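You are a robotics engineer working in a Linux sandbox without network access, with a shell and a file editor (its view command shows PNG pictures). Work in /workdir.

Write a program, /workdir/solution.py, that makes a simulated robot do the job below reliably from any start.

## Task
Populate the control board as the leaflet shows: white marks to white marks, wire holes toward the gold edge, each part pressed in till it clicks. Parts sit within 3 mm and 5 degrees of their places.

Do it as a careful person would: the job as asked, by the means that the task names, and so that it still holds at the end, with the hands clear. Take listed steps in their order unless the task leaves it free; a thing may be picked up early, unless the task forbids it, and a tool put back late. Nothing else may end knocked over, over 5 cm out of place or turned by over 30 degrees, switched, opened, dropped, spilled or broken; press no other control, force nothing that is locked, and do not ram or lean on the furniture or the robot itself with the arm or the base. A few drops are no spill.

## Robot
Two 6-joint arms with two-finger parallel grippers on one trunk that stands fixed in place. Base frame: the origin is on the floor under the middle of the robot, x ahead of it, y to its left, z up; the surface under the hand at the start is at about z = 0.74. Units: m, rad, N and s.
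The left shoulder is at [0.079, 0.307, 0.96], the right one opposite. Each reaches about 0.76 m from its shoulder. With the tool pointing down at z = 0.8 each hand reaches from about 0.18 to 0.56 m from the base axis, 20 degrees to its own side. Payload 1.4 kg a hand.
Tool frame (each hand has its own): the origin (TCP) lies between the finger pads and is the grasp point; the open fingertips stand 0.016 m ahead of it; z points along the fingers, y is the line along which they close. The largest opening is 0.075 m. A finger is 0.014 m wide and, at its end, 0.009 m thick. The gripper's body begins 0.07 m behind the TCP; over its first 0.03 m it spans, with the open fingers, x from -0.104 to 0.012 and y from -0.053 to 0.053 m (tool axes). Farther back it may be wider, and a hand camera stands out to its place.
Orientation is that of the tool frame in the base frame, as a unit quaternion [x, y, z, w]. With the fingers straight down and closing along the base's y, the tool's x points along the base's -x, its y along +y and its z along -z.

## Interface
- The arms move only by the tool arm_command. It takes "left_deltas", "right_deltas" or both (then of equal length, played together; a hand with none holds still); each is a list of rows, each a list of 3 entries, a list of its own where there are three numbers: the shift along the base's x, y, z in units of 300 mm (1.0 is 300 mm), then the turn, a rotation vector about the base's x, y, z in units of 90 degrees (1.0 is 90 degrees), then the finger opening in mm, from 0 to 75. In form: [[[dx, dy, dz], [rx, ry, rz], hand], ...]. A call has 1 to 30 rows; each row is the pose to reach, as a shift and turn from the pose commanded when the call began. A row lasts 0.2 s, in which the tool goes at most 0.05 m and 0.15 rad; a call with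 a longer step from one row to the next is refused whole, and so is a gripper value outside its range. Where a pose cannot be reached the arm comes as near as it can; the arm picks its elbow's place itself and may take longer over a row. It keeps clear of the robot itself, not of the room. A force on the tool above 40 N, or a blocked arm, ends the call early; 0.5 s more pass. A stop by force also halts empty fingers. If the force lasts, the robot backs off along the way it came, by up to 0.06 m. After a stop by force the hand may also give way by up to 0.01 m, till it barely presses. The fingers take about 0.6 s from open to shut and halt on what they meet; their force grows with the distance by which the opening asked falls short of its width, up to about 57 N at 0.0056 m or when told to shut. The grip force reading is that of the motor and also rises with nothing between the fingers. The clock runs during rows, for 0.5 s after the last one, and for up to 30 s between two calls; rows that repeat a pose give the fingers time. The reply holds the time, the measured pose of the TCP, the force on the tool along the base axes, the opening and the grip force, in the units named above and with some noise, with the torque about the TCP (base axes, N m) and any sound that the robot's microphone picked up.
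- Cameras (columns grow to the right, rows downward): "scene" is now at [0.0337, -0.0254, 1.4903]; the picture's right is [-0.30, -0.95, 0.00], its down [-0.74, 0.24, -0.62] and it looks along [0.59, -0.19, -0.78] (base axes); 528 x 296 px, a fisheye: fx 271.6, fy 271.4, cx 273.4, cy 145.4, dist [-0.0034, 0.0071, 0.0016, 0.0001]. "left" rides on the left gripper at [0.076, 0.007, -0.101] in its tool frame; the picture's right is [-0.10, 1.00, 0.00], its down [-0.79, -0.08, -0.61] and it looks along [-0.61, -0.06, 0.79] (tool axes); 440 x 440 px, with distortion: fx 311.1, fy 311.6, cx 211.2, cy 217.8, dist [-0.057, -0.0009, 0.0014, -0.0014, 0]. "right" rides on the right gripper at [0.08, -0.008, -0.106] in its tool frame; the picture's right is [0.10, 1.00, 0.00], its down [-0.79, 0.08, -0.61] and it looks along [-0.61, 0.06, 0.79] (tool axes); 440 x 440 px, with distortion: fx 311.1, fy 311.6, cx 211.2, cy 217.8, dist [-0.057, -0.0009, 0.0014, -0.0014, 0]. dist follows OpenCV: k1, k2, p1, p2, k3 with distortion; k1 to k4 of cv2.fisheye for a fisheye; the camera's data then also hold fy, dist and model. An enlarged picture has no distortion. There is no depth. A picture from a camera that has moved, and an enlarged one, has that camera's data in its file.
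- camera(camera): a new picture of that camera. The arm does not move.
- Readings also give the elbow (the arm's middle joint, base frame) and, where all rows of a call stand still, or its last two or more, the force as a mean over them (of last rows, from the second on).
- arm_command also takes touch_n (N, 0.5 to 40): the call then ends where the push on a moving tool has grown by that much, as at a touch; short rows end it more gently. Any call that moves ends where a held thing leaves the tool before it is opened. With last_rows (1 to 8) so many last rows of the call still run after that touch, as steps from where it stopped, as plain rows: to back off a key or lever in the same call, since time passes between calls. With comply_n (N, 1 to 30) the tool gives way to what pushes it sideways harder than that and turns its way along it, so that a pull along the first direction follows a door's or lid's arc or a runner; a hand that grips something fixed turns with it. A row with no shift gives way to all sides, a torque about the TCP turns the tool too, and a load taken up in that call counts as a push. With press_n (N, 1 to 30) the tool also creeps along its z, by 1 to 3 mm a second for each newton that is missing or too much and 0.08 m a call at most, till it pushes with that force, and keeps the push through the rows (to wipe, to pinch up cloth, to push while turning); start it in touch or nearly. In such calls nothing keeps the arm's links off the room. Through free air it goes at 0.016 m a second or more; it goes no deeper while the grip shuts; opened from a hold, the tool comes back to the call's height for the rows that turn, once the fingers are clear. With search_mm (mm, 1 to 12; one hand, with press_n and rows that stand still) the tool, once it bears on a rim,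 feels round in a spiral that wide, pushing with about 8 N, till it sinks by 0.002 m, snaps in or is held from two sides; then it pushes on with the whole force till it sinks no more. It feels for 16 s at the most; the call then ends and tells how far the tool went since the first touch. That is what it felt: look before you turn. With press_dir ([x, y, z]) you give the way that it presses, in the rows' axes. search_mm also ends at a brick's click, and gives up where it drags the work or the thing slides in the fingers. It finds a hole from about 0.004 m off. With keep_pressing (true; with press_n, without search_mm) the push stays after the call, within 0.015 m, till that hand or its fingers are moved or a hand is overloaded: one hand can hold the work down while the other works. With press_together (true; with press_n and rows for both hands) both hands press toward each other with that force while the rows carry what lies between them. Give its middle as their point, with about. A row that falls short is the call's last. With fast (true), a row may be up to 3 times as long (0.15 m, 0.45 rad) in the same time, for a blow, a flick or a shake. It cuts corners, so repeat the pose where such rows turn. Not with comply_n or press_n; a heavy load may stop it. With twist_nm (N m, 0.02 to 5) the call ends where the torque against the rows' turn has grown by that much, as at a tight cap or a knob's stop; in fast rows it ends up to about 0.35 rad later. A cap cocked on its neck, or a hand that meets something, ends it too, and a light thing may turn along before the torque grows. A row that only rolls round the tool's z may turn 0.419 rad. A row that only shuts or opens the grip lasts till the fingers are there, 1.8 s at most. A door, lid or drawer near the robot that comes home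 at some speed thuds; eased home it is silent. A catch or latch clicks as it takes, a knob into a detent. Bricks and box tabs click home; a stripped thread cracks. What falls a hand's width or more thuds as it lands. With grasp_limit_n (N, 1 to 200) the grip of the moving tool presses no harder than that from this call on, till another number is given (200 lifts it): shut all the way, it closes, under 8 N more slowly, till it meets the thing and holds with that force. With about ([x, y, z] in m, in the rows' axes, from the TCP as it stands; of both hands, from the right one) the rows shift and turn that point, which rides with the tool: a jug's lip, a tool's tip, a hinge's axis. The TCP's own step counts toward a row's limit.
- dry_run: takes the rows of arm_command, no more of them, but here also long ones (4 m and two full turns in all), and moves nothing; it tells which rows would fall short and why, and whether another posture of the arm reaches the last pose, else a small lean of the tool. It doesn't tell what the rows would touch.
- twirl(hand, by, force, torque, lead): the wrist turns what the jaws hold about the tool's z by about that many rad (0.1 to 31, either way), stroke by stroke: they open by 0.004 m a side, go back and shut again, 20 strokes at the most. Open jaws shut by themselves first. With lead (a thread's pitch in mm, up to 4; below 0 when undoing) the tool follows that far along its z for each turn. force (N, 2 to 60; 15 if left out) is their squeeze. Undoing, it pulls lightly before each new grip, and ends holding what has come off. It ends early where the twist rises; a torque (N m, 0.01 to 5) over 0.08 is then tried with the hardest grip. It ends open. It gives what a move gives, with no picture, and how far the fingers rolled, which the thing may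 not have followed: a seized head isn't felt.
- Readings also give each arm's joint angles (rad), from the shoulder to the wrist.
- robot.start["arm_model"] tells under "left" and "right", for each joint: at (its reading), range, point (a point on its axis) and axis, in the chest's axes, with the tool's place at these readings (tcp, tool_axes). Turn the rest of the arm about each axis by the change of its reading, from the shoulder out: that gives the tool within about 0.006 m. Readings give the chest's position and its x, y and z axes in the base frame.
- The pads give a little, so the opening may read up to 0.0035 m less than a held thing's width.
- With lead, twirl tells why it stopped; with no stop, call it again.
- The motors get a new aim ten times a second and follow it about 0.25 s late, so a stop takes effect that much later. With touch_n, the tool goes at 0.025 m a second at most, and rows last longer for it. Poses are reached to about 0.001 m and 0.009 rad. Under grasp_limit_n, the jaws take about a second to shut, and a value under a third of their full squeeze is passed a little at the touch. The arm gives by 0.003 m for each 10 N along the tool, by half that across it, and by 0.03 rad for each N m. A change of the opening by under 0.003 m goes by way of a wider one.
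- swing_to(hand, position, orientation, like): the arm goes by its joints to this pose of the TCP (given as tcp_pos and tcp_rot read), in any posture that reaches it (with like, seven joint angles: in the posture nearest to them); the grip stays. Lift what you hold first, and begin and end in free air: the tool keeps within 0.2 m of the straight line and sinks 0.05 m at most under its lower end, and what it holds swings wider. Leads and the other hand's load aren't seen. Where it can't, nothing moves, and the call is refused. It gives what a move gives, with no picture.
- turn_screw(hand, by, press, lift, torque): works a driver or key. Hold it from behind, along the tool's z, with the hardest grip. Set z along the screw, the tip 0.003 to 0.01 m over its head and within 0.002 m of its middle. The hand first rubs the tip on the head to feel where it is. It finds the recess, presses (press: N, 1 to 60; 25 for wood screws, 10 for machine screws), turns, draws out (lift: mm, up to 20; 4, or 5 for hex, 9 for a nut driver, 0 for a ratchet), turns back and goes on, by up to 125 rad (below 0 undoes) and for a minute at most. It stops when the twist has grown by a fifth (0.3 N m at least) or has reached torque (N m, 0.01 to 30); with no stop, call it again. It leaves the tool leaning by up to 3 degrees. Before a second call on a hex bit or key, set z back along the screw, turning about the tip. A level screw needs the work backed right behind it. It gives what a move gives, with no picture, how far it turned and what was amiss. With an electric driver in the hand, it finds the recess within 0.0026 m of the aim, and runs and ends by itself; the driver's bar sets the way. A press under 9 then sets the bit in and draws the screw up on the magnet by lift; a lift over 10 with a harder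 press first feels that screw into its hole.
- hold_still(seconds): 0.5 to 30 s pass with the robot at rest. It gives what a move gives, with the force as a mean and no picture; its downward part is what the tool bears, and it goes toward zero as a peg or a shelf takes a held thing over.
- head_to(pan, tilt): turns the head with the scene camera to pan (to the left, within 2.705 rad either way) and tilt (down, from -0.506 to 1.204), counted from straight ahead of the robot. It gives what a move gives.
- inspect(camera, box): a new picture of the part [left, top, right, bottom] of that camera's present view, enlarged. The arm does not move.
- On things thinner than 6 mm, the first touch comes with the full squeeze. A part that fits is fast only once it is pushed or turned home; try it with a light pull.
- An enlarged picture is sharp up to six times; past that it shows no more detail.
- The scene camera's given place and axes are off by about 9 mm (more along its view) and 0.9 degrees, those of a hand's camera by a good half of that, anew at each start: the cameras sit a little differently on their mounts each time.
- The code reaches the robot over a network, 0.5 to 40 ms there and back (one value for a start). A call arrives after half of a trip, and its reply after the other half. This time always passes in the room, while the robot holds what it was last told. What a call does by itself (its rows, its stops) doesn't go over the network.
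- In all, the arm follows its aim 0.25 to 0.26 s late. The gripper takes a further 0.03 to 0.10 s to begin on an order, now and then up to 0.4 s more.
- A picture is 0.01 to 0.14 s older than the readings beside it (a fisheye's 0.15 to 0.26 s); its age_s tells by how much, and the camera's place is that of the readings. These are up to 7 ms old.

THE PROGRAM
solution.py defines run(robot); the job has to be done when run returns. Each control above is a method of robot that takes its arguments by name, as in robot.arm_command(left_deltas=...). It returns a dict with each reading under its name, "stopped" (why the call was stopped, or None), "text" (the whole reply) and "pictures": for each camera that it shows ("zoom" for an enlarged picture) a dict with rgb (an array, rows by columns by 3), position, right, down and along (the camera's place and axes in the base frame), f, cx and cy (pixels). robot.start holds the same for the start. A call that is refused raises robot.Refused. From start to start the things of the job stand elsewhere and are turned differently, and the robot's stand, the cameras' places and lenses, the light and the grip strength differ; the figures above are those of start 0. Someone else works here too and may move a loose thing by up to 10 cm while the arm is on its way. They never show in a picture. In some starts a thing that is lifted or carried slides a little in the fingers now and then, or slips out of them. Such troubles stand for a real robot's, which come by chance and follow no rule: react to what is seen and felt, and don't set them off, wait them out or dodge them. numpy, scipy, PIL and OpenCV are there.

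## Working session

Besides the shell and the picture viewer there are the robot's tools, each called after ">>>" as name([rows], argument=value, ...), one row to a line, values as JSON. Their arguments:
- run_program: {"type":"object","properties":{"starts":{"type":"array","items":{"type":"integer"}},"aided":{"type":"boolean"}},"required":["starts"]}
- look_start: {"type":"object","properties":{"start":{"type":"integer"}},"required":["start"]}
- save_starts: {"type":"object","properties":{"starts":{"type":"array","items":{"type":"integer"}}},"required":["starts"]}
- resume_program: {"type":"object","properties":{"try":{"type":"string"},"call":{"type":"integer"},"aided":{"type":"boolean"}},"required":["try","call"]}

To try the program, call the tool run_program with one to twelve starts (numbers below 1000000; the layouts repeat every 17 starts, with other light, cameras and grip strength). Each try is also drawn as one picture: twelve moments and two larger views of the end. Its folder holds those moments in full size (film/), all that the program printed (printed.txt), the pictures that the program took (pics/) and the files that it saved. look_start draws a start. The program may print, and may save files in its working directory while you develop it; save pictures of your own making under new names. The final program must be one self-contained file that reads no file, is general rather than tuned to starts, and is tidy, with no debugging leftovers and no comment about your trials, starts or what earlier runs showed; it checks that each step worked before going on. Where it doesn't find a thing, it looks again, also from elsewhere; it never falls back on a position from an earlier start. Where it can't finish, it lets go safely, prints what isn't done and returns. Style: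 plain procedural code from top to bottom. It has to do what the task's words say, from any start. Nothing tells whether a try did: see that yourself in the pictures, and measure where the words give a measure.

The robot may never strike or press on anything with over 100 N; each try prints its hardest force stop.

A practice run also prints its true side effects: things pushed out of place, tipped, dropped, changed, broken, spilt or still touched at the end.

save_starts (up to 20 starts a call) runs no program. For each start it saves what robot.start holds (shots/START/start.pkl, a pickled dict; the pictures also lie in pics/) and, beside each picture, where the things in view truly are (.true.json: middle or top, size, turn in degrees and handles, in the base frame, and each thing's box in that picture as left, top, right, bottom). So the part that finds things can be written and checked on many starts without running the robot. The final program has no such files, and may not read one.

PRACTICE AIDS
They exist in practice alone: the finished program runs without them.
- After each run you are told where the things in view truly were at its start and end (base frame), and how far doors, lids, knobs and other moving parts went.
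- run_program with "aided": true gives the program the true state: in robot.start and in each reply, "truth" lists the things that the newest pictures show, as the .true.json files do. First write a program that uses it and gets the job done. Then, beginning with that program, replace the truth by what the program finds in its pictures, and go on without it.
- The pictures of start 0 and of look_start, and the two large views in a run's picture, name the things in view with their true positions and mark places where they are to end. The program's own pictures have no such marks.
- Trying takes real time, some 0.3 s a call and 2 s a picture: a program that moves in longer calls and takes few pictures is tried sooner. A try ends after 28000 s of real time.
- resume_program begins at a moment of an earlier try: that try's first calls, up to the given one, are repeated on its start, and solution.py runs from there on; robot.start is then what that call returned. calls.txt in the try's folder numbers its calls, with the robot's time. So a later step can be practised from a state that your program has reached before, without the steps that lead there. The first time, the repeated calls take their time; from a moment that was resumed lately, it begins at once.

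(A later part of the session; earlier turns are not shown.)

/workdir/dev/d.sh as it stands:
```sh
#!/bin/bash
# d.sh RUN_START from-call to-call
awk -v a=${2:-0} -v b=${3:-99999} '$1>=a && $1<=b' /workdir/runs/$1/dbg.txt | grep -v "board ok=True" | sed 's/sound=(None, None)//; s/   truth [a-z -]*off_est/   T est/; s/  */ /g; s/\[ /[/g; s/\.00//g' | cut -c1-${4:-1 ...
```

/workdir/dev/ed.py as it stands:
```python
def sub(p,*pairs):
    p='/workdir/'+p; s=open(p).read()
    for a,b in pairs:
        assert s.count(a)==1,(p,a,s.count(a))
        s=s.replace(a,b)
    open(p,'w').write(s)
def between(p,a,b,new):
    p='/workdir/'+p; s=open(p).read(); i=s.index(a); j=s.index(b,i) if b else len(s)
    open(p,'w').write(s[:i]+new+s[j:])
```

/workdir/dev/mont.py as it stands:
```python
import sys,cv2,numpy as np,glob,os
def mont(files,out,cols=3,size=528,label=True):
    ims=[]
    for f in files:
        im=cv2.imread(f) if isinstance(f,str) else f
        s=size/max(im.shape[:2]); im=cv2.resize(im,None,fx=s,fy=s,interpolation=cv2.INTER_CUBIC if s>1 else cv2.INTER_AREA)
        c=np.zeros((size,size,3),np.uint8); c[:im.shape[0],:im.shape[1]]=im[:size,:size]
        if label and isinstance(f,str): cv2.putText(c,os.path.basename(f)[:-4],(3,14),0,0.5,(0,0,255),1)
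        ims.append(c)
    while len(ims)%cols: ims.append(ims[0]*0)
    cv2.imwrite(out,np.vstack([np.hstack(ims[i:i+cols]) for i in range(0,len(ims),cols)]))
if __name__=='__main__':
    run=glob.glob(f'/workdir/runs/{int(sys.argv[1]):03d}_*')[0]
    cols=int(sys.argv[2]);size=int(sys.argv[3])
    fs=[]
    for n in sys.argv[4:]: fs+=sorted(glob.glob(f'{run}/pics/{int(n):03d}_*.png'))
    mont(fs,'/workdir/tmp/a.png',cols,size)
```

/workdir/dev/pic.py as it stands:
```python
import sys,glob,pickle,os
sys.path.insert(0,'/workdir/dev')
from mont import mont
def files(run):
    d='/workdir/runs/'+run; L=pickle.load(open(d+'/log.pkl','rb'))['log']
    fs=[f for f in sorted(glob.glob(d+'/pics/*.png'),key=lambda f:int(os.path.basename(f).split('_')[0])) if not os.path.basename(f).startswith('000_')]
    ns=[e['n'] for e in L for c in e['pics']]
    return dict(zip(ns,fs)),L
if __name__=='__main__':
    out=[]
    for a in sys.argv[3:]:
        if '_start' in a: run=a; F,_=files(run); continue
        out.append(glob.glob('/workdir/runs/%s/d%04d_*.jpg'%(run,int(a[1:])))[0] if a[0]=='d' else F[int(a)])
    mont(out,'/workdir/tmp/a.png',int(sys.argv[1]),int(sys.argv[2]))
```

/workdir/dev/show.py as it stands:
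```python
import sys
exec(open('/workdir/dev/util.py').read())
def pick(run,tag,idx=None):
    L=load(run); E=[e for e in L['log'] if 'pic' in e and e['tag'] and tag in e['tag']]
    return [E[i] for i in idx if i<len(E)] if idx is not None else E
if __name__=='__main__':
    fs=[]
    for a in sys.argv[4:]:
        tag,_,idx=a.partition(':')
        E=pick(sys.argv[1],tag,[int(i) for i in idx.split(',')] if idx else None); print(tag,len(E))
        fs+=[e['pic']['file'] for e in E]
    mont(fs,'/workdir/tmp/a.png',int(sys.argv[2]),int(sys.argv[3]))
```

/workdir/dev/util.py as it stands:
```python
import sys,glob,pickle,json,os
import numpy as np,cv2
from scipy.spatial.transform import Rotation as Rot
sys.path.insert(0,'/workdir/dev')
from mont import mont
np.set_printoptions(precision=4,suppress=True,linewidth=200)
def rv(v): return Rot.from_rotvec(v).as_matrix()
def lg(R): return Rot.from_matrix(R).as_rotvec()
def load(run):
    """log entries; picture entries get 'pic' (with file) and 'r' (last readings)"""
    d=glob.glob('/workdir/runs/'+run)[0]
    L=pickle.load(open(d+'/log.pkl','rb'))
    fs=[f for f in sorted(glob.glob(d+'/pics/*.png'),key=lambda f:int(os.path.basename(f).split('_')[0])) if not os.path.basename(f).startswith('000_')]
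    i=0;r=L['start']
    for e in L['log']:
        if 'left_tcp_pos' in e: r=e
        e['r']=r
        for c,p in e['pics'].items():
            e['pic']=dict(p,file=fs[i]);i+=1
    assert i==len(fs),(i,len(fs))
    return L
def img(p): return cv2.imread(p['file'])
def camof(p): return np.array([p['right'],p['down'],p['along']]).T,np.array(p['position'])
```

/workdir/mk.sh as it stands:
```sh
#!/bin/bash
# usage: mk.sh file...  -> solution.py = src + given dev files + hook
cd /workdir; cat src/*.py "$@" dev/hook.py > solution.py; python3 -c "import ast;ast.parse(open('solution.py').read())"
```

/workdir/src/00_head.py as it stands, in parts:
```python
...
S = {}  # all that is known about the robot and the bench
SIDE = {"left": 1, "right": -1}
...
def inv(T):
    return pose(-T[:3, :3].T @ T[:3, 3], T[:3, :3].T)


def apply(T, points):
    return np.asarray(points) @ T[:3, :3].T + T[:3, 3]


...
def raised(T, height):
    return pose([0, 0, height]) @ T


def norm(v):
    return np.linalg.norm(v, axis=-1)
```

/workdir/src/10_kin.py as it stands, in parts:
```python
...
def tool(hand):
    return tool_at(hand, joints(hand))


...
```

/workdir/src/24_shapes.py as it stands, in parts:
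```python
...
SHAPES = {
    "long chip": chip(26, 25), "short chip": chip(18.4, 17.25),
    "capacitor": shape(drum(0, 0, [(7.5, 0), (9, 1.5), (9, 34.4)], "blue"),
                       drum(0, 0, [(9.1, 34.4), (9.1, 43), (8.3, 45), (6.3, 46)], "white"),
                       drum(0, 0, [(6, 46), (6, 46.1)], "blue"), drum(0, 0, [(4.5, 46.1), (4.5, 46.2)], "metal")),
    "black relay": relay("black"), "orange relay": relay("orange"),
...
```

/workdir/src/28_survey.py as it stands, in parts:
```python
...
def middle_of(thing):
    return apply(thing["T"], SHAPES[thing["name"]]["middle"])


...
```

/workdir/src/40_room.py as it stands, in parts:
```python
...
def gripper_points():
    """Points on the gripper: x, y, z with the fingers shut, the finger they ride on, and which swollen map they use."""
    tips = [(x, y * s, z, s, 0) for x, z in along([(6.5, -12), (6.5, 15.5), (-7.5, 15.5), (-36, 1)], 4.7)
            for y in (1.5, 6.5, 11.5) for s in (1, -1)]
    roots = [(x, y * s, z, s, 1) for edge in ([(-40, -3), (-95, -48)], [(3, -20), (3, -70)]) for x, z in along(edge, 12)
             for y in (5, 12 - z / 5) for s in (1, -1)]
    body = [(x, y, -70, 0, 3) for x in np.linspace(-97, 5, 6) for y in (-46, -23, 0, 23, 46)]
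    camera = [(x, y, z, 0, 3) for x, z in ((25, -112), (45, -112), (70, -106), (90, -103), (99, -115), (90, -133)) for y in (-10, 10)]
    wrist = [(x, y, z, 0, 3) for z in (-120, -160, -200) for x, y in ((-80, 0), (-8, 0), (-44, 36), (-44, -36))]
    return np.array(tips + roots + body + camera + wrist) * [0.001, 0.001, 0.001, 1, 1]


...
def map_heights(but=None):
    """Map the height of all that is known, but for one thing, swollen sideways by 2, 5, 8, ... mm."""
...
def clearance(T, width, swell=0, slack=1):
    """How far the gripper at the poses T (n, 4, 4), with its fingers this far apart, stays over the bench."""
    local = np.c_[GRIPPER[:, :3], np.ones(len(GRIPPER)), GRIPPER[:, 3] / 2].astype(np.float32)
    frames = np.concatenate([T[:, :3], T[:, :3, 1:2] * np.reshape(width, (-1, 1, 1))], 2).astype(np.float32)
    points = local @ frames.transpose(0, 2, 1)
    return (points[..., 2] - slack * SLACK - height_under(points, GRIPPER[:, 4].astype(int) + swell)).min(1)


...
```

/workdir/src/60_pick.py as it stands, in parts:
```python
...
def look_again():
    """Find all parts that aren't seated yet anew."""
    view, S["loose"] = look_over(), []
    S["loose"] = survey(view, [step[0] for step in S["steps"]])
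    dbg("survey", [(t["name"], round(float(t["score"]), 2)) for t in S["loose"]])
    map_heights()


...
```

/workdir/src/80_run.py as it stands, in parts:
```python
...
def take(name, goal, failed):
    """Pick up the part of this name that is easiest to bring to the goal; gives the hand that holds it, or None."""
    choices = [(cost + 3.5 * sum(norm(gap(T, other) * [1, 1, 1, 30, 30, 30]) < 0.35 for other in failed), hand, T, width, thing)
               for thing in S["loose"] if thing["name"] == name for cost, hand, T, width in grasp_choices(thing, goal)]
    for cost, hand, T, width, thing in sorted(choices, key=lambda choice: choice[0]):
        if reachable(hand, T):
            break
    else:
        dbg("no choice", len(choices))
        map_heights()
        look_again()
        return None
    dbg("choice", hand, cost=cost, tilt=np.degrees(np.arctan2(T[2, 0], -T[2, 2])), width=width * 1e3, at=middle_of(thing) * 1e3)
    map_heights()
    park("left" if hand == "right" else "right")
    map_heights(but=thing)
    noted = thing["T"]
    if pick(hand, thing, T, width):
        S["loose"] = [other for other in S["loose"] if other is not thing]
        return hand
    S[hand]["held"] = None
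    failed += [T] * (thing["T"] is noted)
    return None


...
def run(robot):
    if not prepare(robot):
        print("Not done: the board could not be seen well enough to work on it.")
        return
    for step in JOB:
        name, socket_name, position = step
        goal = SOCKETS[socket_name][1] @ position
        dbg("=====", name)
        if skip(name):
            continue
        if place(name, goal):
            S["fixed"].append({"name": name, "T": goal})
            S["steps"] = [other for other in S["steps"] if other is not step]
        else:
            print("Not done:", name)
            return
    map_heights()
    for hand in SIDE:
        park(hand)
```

```bash
cd /workdir && for s in 3 7 11; do echo "--- $s"; n=$(grep "===== .* fuse" runs/027_start$s/dbg.txt | tail -1 | cut -d' ' -f1); dev/d.sh 027_start$s $n 9999 130 | grep -v -E "wipe|T est" | cut -c1-120 | head -48; done
```

```text
--- 3
554 ===== purple fuse
555 choice right cost=4 tilt=0 width=19 at=[-90.3 -449.6 -13.2]
558 seen purple fuse score=0.93 shift=[-1.3 -0.5 -0.4] yaw=-0.14
560 down miss=[3.3 0.9 -2.3 0. 0.7 0.8] height=0.61 spare=10
561 shut gap=17.70 width=19
563 grasp score=0.70 change=[-7.6 26.2 3.6 0.8 0. -0.1]
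565 layover cost=4 at=[-25. -428.7 -13.3] lean=0
567 set down miss=[2.8 5.2 -2.2 -1.6 0.2 1.3]
570 choice right cost=1 tilt=15 width=19 at=[-20. -420. -13.3]
574 seen purple fuse score=0.92 shift=[-3.3 0. -0.4] yaw=0.18
576 down miss=[-4.1 -8. 1.1 1.6 0.3 5.2] height=0.60 spare=10
579 choice right cost=4.50 tilt=15 width=19 at=[-20. -420. -13.3]
582 seen purple fuse score=0.92 shift=[-3.1 -1.3 -0. ] yaw=-0.35
586 down miss=[0.5 -8.1 -1.1 0.8 -0.1 4.3] height=0.60 spare=10
589 choice right cost=8 tilt=15 width=19 at=[-20. -420. -13.3]
592 seen purple fuse score=0.92 shift=[-3. -0.2 -0.1] yaw=-0.09
594 down miss=[0.7 -0.3 -1.7 -0.3 0.3 4.7] height=0.60 spare=10
597 choice right cost=11.50 tilt=15 width=19 at=[-20. -420. -13.3]
600 seen purple fuse score=0.93 shift=[-3.6 0.5 -0. ] yaw=-0.43
602 down miss=[1.9 3. -1.7 1.7 0.4 4.4] height=0.60 spare=10
604 choice right cost=15 tilt=15 width=19 at=[-20. -420. -13.3]
607 seen purple fuse score=0.92 shift=[-3.6 -1.4 0. ] yaw=-0.41
610 down miss=[-1.9 -11.4 0.3 2.7 0.4 4.6] height=0.60 spare=10
613 choice right cost=18.50 tilt=15 width=19 at=[-20. -420. -13.3]
616 seen purple fuse score=0.93 shift=[-3.2 0. -0.2] yaw=-0.06
618 down miss=[-1. 0.3 1.1 -0.2 0.2 4.6] height=0.60 spare=10
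621 choice right cost=22 tilt=15 width=19 at=[-20. -420. -13.3]
624 seen purple fuse score=0.92 shift=[-2.7 -0.8 0.1] yaw=-0.31
626 down miss=[2.9 4.6 -0. -0.2 0.5 4.3] height=0.60 spare=10
--- 7
418 ===== red fuse
419 choice right cost=4.41 tilt=-30 width=19 at=[187.3 -194. -13.2]
425 seen red fuse score=0.84 shift=[2.1 0.6 1.6] yaw=-0.55
427 down miss=[-1.9 -0.3 1.7 -1. 1.9 1.3] height=0.60 spare=10
428 shut gap=17.60 width=19
430 grasp score=0.69 change=[-0.6 -3.8 -9.5 2.1 0.2 0.7]
432 layover cost=4.20 at=[-25. -411.3 -13.3] lean=0
434 set down miss=[5.2 3.9 -0.4 -0.1 1.1 -0.8]
437 choice right cost=1 tilt=15 width=19 at=[-20. -420. -13.3]
440 seen red fuse score=0.95 shift=[-0.1 1.2 0.2] yaw=0.50
442 down miss=[3.9 2.3 1.9 -1.1 0.9 0.6] height=0.60 spare=10
443 shut gap=17.50 width=19
445 grasp score=0.74 change=[5.4 -7.7 -7.1 1.4 0.1 2. ]
446 pivot start=74.56 end=20 hinge=[-4. 0.2 15.1] ok=-45 x=[44.1 -96. 19.5]
447 LOST
457 survey [('purple fuse', 0.93), ('display', 0.93), ('yellow fuse', 0.92), ('grey plug', 0.88), ('spacer', 0.87), ('sp
457 no choice 0
465 survey [('purple fuse', 0.93), ('display', 0.93), ('yellow fuse', 0.92), ('grey plug', 0.87), ('spacer', 0.87), ('sp
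465 no choice 0
473 survey [('purple fuse', 0.93), ('display', 0.93), ('yellow fuse', 0.92), ('grey plug', 0.88), ('spacer', 0.87), ('sp
473 no choice 0
481 survey [('purple fuse', 0.93), ('display', 0.93), ('yellow fuse', 0.92), ('grey plug', 0.87), ('spacer', 0.87), ('sp
481 no choice 0
489 survey [('purple fuse', 0.93), ('display', 0.93), ('yellow fuse', 0.92), ('grey plug', 0.88), ('spacer', 0.87), ('sp
489 no choice 0
497 survey [('purple fuse', 0.93), ('display', 0.93), ('yellow fuse', 0.92), ('grey plug', 0.88), ('spacer', 0.87), ('sp
497 no choice 0
505 survey [('purple fuse', 0.93), ('display', 0.93), ('yellow fuse', 0.92), ('grey plug', 0.88), ('spacer', 0.87), ('sp
--- 11
465 ===== purple fuse
466 choice right cost=4.20 tilt=-20 width=19 at=[197.1 -95.3 -13.3]
469 seen purple fuse score=0.94 shift=[2.1 1.4 1.7] yaw=-0.51
471 down miss=[-1.2 1.3 -0.6 0.1 0. 1.2] height=0.59 spare=10
472 shut gap=17.90 width=19
474 grasp score=0.76 change=[8. -17.2 16.9 0.3 0.4 0.9]
476 layover cost=4.09 at=[165. -108.7 -13.3] lean=0
478 set down miss=[-0.9 1.3 -4. -0.3 -0.9 2. ]
482 choice right cost=1.01 tilt=15 width=19 at=[160. -100. -13.3]
485 seen purple fuse score=0.93 shift=[-1.6 -1.1 0.4] yaw=0.01
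487 down miss=[0.9 -9.5 -0.5 2. 0.1 9.2] height=0.60 spare=10
490 choice right cost=4.51 tilt=15 width=19 at=[160. -100. -13.3]
493 seen purple fuse score=0.94 shift=[-0.6 -2.3 0.6] yaw=-0.21
495 down miss=[-0.6 3.7 1. -1.3 0.8 7.6] height=0.60 spare=10
498 choice right cost=8.01 tilt=15 width=19 at=[160. -100. -13.3]
501 seen purple fuse score=0.93 shift=[-1.2 -0.7 1.2] yaw=-0.03
504 down miss=[-5.2 8.2 -2.2 -1. -2.4 7.4] height=0.60 spare=10
507 choice right cost=11.51 tilt=15 width=19 at=[160. -100. -13.3]
510 seen purple fuse score=0.94 shift=[-1.3 -1.3 0.5] yaw=-0.09
513 down miss=[1.1 11.5 1.5 -0.9 -0.6 7. ] height=0.60 spare=10
516 choice right cost=15.01 tilt=15 width=19 at=[160. -100. -13.3]
519 seen purple fuse score=0.94 shift=[-0.8 -1.9 0.4] yaw=-0.13
521 down miss=[-1.4 -0. -0.3 0.6 0. 8.2] height=0.60 spare=10
524 choice right cost=18.51 tilt=15 width=19 at=[160. -100. -13.3]
527 seen purple fuse score=0.93 shift=[-1. -1.3 0.6] yaw=-0.01
529 down miss=[6.9 -5.6 4.4 1.1 1.3 7.7] height=0.60 spare=10
532 choice right cost=22.01 tilt=15 width=19 at=[160. -100. -13.3]
535 seen purple fuse score=0.93 shift=[-0.9 -2.2 0.4] yaw=-0.33
537 down miss=[3.1 9. 2.7 0.5 0.6 7.4] height=0.60 spare=10
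```

```bash
cd /workdir && python3 - <<'EOF'
import pickle
L=pickle.load(open('runs/027_start7/log.pkl','rb'))['log']
for e in L[442:449]:
    print(e['n'],e['name'],e.get('right_finger_gap'),e.get('right_finger_force'),e.get('right_tcp_pos'),e.get('heard'),e.get('stopped'), len(e['args'].get('right_deltas',[])))
print(L[446]['text'][:600])
for r,n in (('027_start3',576),('027_start11',487)):
    L=pickle.load(open('runs/%s/log.pkl'%r,'rb'))['log']
    for e in L[n-2:n]: print(e['n'],e['right_tcp_pos'],e['right_ft_force'],e['right_ft_torque'],e['right_joint angles'],e['right_elbow'])
EOF
python3 dev/pic.py 4 390 027_start3 d574 d582 027_start11 d485 027_start7 d445; ls runs/027_start11/film runs/027_start3/film
```

```text
443 arm_command 0.0175 55.0 [0.4212, -0.4541, 0.7563] None None 1
444 arm_command 0.0175 55.1 [0.4223, -0.4537, 0.77] None None 4
445 inspect None None None None None 0
446 camera None None None None None 0
447 arm_command 0.0002 42.2 [0.472, -0.1242, 0.8199] None None 21
448 arm_command 0.028 0.1 [0.4725, -0.1233, 0.819] None None 1
449 arm_command 0.028 0.1 [0.1407, -0.5602, 1.0014] None None 24
time: 663.7
left_tcp_pos: [0.1385, 0.5593, 0.9996]
left_tcp_rot: [-0.61, 0.793, 0.0, -0.002]
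left_ft_force: [0.1, 1.2, 0.1]
left_ft_torque: [-0.01, 0.02, 0.04]
left_finger_gap: 0.0367
left_finger_force: 0.0
left_joint angles: [-1.279, 0.169, 0.0, 1.562, 1.414, 1.574, 0.033]
left_elbow: [0.079, 0.3625, 1.2172]
right_tcp_pos: [0.472, -0.1242, 0.8199]
right_tcp_rot: [0.004, 0.924, -0.008, 0.383]
right_ft_force: [0.5, -1.2, 1.1]
right_ft_torque: [0.02, 0.06, -0.04]
right_finger_gap: 0.0002
right_finger_force: 42.2
right_joint angles: [0.503, 0.468, 0.0, 2.094, -0.134, 1.937, 0.374]
right_elbow: [0
575 [0.423, -0.3907, 0.7666] [0.3, 0.0, 1.2] [0.01, 0.01, -0.02] [-0.033, 0.822, 0.0, 1.639, 0.81, 1.82, -1.107] [0.2722, -0.3059, 1.1419]
576 [0.4238, -0.3891, 0.7626] [-0.5, 0.4, 6.2] [0.35, 0.0, -0.04] [-0.028, 0.831, 0.0, 1.642, 0.792, 1.829, -1.1] [0.2779, -0.3052, 1.1378]
486 [0.4904, -0.0713, 0.7636] [0.9, -0.3, 4.0] [0.36, 0.46, -0.03] [0.644, 1.082, 0.0, 1.107, 0.953, 1.766, -1.438] [0.2628, -0.1485, 1.0863]
487 [0.4906, -0.0709, 0.7607] [-1.0, 0.6, 6.8] [0.32, 0.5, 0.01] [0.641, 1.084, 0.0, 1.107, 0.949, 1.765, -1.44] [0.2606, -0.1487, 1.0831]
runs/027_start11/film:
00_0s.png
01_37s.png
02_77s.png
03_105s.png
04_142s.png
05_177s.png
06_254s.png
07_314s.png
08_392s.png
09_485s.png
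10_670s.png
11_753s.png

runs/027_start3/film:
00_0s.png
01_40s.png
02_78s.png
03_104s.png
04_159s.png
05_198s.png
06_273s.png
07_337s.png
08_464s.png
09_574s.png
10_747s.png
11_792s.png
```

View /workdir/tmp/a.png

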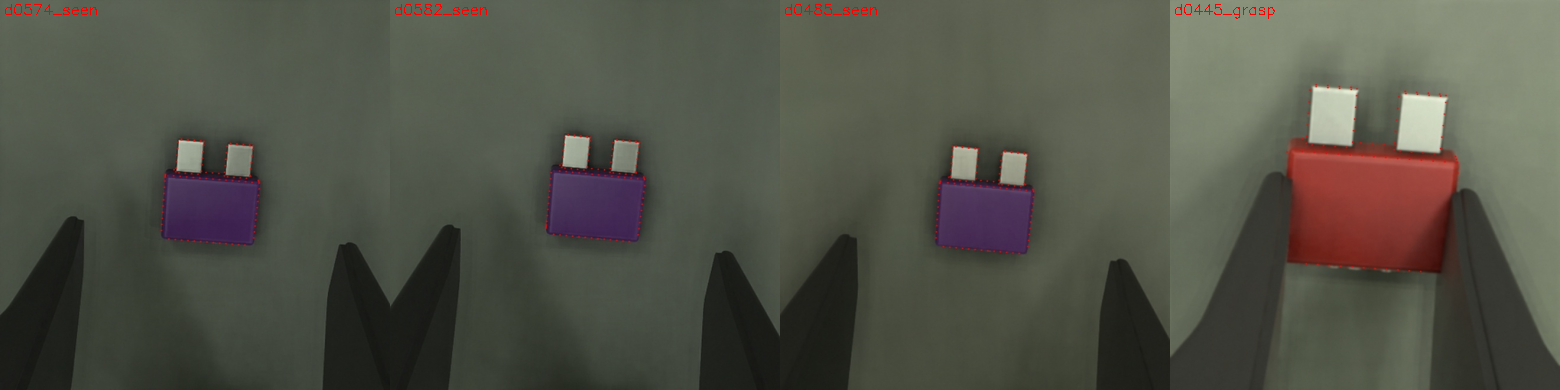

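```bash
cd /workdir && cat > dev/hit1.py <<'EOF'
exec(open('/workdir/dev/vis.py').read())
np.set_printoptions(precision=1,suppress=True,linewidth=200)
def load(run,n):
    d=pickle.load(open('/workdir/runs/%s/log.pkl'%run,'rb')); S.update(pickle.loads(d['S'])); L=d['log']
    S['now']=[x for x in L[:n] if 'left_tcp_pos' in x][-1]
    for h in SIDE: S[h].update(L[n-1]['arms'][h])
    return L
if __name__=='__main__':
  for run,n,h in [a.split(':') for a in sys.argv[1:]]:
    L=load(run,int(n)); T=tool(h); print(run,'tool',T[:3,3]*1e3,'gap',S['now'][h+'_finger_gap'])
    for t in S['fixed']+S['loose']:
        if norm(middle_of(t)-T[:3,3])<0.13 and t['name'] not in('frame',) and 'rack' not in t['name']:
            c=apply(t['T'],SHAPES[t['name']]['hulls'][0]); c=c[c[:,2]>c[:,2].max()-0.002]
            print('  ',t['name'],np.unique(np.round(apply(inv(T),c)*1e3),axis=0)[:6].tolist())
    me=min(S['loose'],key=lambda t:norm(middle_of(t)-T[:3,3])); map_heights(but=me)
    for sw in (0,1): print('  clearance',clearance(raised(T,0.003)[None],0.019,sw,1)*1e3, end='')
    f,q=np.array(S['now'][h+'_ft_force']),np.array(S['now'][h+'_ft_torque']); print('  lever',T[:3,:3].T@np.cross(f,q)/(f@f)*1e3, 'dir',T[:3,:3].T@f/norm(f))
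EOF
python3 dev/hit1.py 027_start3:576:right 027_start11:487:right 027_start11:495:right
```

```text
027_start3 tool [ -17.1 -411.7    6.3] gap 0.0288
   grey plug [[-75.0, -63.0, -19.0], [-68.0, -84.0, -17.0], [-61.0, -58.0, -15.0], [-54.0, -80.0, -13.0]]
   purple fuse [[-6.0, -11.0, 16.0], [-6.0, 8.0, 16.0], [7.0, -11.0, 19.0], [7.0, 8.0, 19.0]]
  clearance [8.2]  clearance [8.2]  lever [-47.1  27.9  -9.1] dir [ 0.2  0.1 -1. ]
027_start11 tool [155.8 -93.   11.1] gap 0.0287
   black relay [[-104.0, 59.0, -50.0], [-94.0, 41.0, -47.0], [-81.0, 73.0, -43.0], [-71.0, 55.0, -40.0]]
   purple fuse [[-7.0, -9.0, 20.0], [-7.0, 10.0, 20.0], [6.0, -9.0, 24.0], [6.0, 10.0, 24.0]]
  clearance [13.]  clearance [13.]  lever [-76.5  38.9  -6.1] dir [ 0.1  0.1 -1. ]
027_start11 tool [153.5 -93.4   9.7] gap 0.0285
   black relay [[-104.0, 57.0, -49.0], [-94.0, 39.0, -47.0], [-80.0, 71.0, -43.0], [-70.0, 53.0, -41.0]]
   purple fuse [[-6.0, -12.0, 19.0], [-6.0, 7.0, 19.0], [7.0, -12.0, 23.0], [7.0, 7.0, 23.0]]
  clearance [11.7]  clearance [10.1]  lever [-66.1  23.4  -1.9] dir [ 0.2  0.6 -0.8]
```

```bash
cd /workdir && python3 - <<'EOF'
import sys; sys.path.insert(0,'dev')
exec(open('/workdir/dev/hit1.py').read().split("\nif __name__")[0])
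load('027_start3',576); print([(t['name'],np.round(middle_of(t)*1e3)) for t in S['loose']])
import cv2
a=cv2.imread('runs/027_start11/film/11_753s.png'); print(a.shape)
cv2.imwrite('tmp/a.png',np.hstack([a,cv2.imread('runs/027_start11/film/10_670s.png')]))
EOF
```

```text
[('display', array([120., 414., -11.])), ('spacer', array([  80., -185.,   -2.])), ('grey plug', array([  78., -389.,   -5.])), ('spacer', array([ 211., -173.,   -2.])), ('green plug', array([ 201., -241.,   -5.])), ('purple fuse', array([ -20., -420.,  -13.]))]
(400, 640, 3)
```

View /workdir/tmp/a.png

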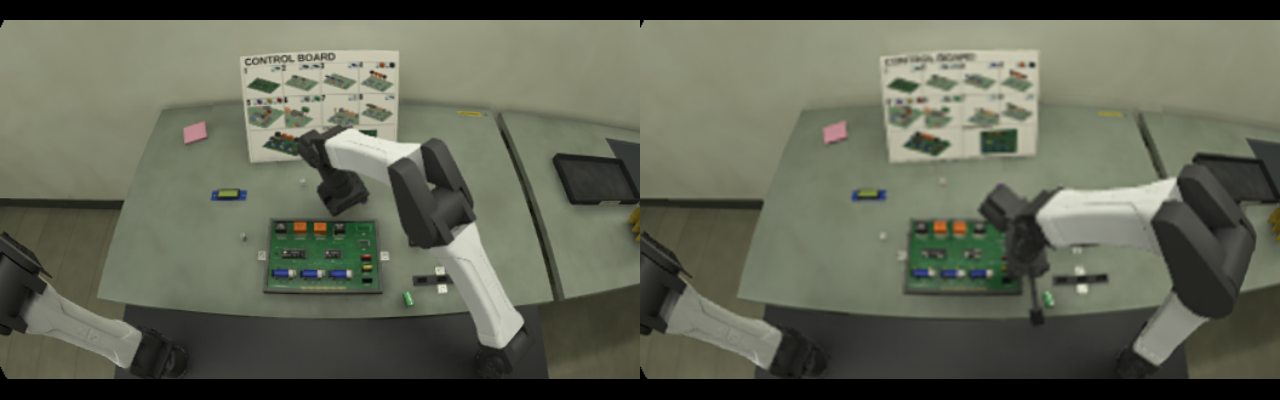

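```bash
cd /workdir && cat > /tmp/e8.py <<'EOF'
exec(open('/workdir/dev/ed.py').read())
sub('src/40_room.py',('for y in (5, 12 - z / 5) for s','for y in (5, 8.5 - z / 6, 12 - z / 3) for s'))
sub('src/80_run.py',('''    failed += [T] * (thing["T"] is noted)
    return None
''','''    if thing["T"] is noted and any(other is thing for other in S["loose"]):
        failed.append(T)
        look_again()
    return None
'''),('''            print("Not done:", name)
            return
''','''            print("Not done:", name)
            for hand in SIDE:
                if S[hand]["held"]:
                    return
'''))
EOF
python3 /tmp/e8.py; ./mk.sh; (OMP_NUM_THREADS=1 timeout 560 python3 dev/plan1.py 0 1 2 3 4 5 6 7 8 > tmp/o1.txt 2>&1 &  OMP_NUM_THREADS=1 timeout 560 python3 dev/plan1.py 9 10 11 12 13 14 15 16 > tmp/o2.txt 2>&1; wait; cat tmp/o1.txt tmp/o2.txt)
```

```text
0 24s C1:r35/w18/3.9* C2:r40/w18/2.8 C3:r35/w18/3.9* 10A:r-20/w20/5.8* 20A:r-10/w19/5.1* 3A:r5/w19/4.1*
1 14s C1:r35/w18/3.9* C2:r35/w18/3.9* C3:r35/w18/3.9* 10A:r-40/w19/4.8* 20A:l-5/w19/4.0* 3A:r-0/w19/4.0*
2 14s C1:r35/w18/3.9* C2:r40/w18/3.6 C3:r35/w18/3.9* K3:l-50/w21/2.1 20A:r-5/w19/4.0* 3A:l-30/w19/4.4*
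3 14s C1:r35/w18/3.9* C2:r40/w18/3.6 C3:r35/w18/3.9* 20A:r-0/w19/4.0* 3A:r-0/w19/4.0* J6:r-30/w32/3.9*
4 10s C1:r35/w18/3.9* C2:r35/w18/3.9* C3:r35/w18/3.9* 3A:r-35/w20/5.6* rightpin:l-30/w62/3.8*
5 16s U2:l10/w16/3.4* C1:r35/w18/3.9* C2:r35/w18/3.9* C3:r35/w18/3.9* 10A:r-25/w19/4.3* 3A:r5/w19/4.0* J4:r-25/w15/3.7*
6 14s C1:r35/w18/3.9* C2:r40/w18/3.6 C3:r35/w18/3.9* 10A:l10/w19/4.0* 20A:r-55/w26/15.8* 3 A:NONE
7 12s U1:l15/w16/3.0 C1:r35/w18/3.9* C2:r40/w18/2.8 C3:r35/w18/3.9* 10A:r-30/w19/4.4* 20A:r15/w19/4.2 3A:r-25/w19/4.3*
8 11s C1:r35/w18/3.9* C2:r35/w18/3.9* C3:r35/w18/3.8 10A:r-25/w20/5.3* 20A:r-30/w19/4.4* 3A:l-40/w20/5.7* J6:r-50/w15/2.3
9 15s C1:r35/w18/3.9* C2:r40/w18/2.8 C3:r35/w18/3.9* K4:l-45/w21/3.5 10A:r-35/w19/4.5* 20A:r10/w19/2.2 J4:r-30/w22/3.8* rightpin:l-25/w62/3.9*
10 9s C1:r35/w18/3.9* C2:r40/w18/2.8 C3:r35/w18/3.9* 10A:r-25/w19/5.3*
11 14s C1:r35/w18/3.9* C2:r35/w18/3.9* C3:r35/w18/3.9* 20A:r-15/w19/4.1* 3A:r-25/w19/4.3*
12 9s C1:r35/w18/3.9* C2:r40/w18/3.5 C3:r35/w18/3.9* 20A:r-5/w19/4.1*
13 18s C1:r35/w18/3.9* C2:r40/w18/2.8 C3:r35/w18/3.9* 10A:r-25/w20/5.3* 20A:l-0/w26/7.0* 3A:l-25/w19/4.3*
14 19s U2:l0/w16/3.5* C1:r35/w18/3.9* C2:r35/w18/3.9* C3:r35/w18/3.9* 10A:r-0/w19/4.0* 20A:r-40/w19/5.0* 3A:r-20/w19/4.2*
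15 15s U2:l-45/w16/2.6 C1:r35/w18/3.9* C2:r40/w18/2.8 C3:r35/w18/3.9* 10A:r-15/w19/4.1* 20A:r-30/w20/5.4* 3A:r-25/w20/5.3* J6:r-45/w32/4.3*
16 15s U2:l-5/w16/3.6* C1:r35/w18/3.9* C2:r40/w18/2.8 C3:r35/w18/3.9* 10A:r-40/w19/4.7* 20A:l-40/w19/5.2* 3A:r-15/w19/4.1* J6:r-30/w32/3.9*
```

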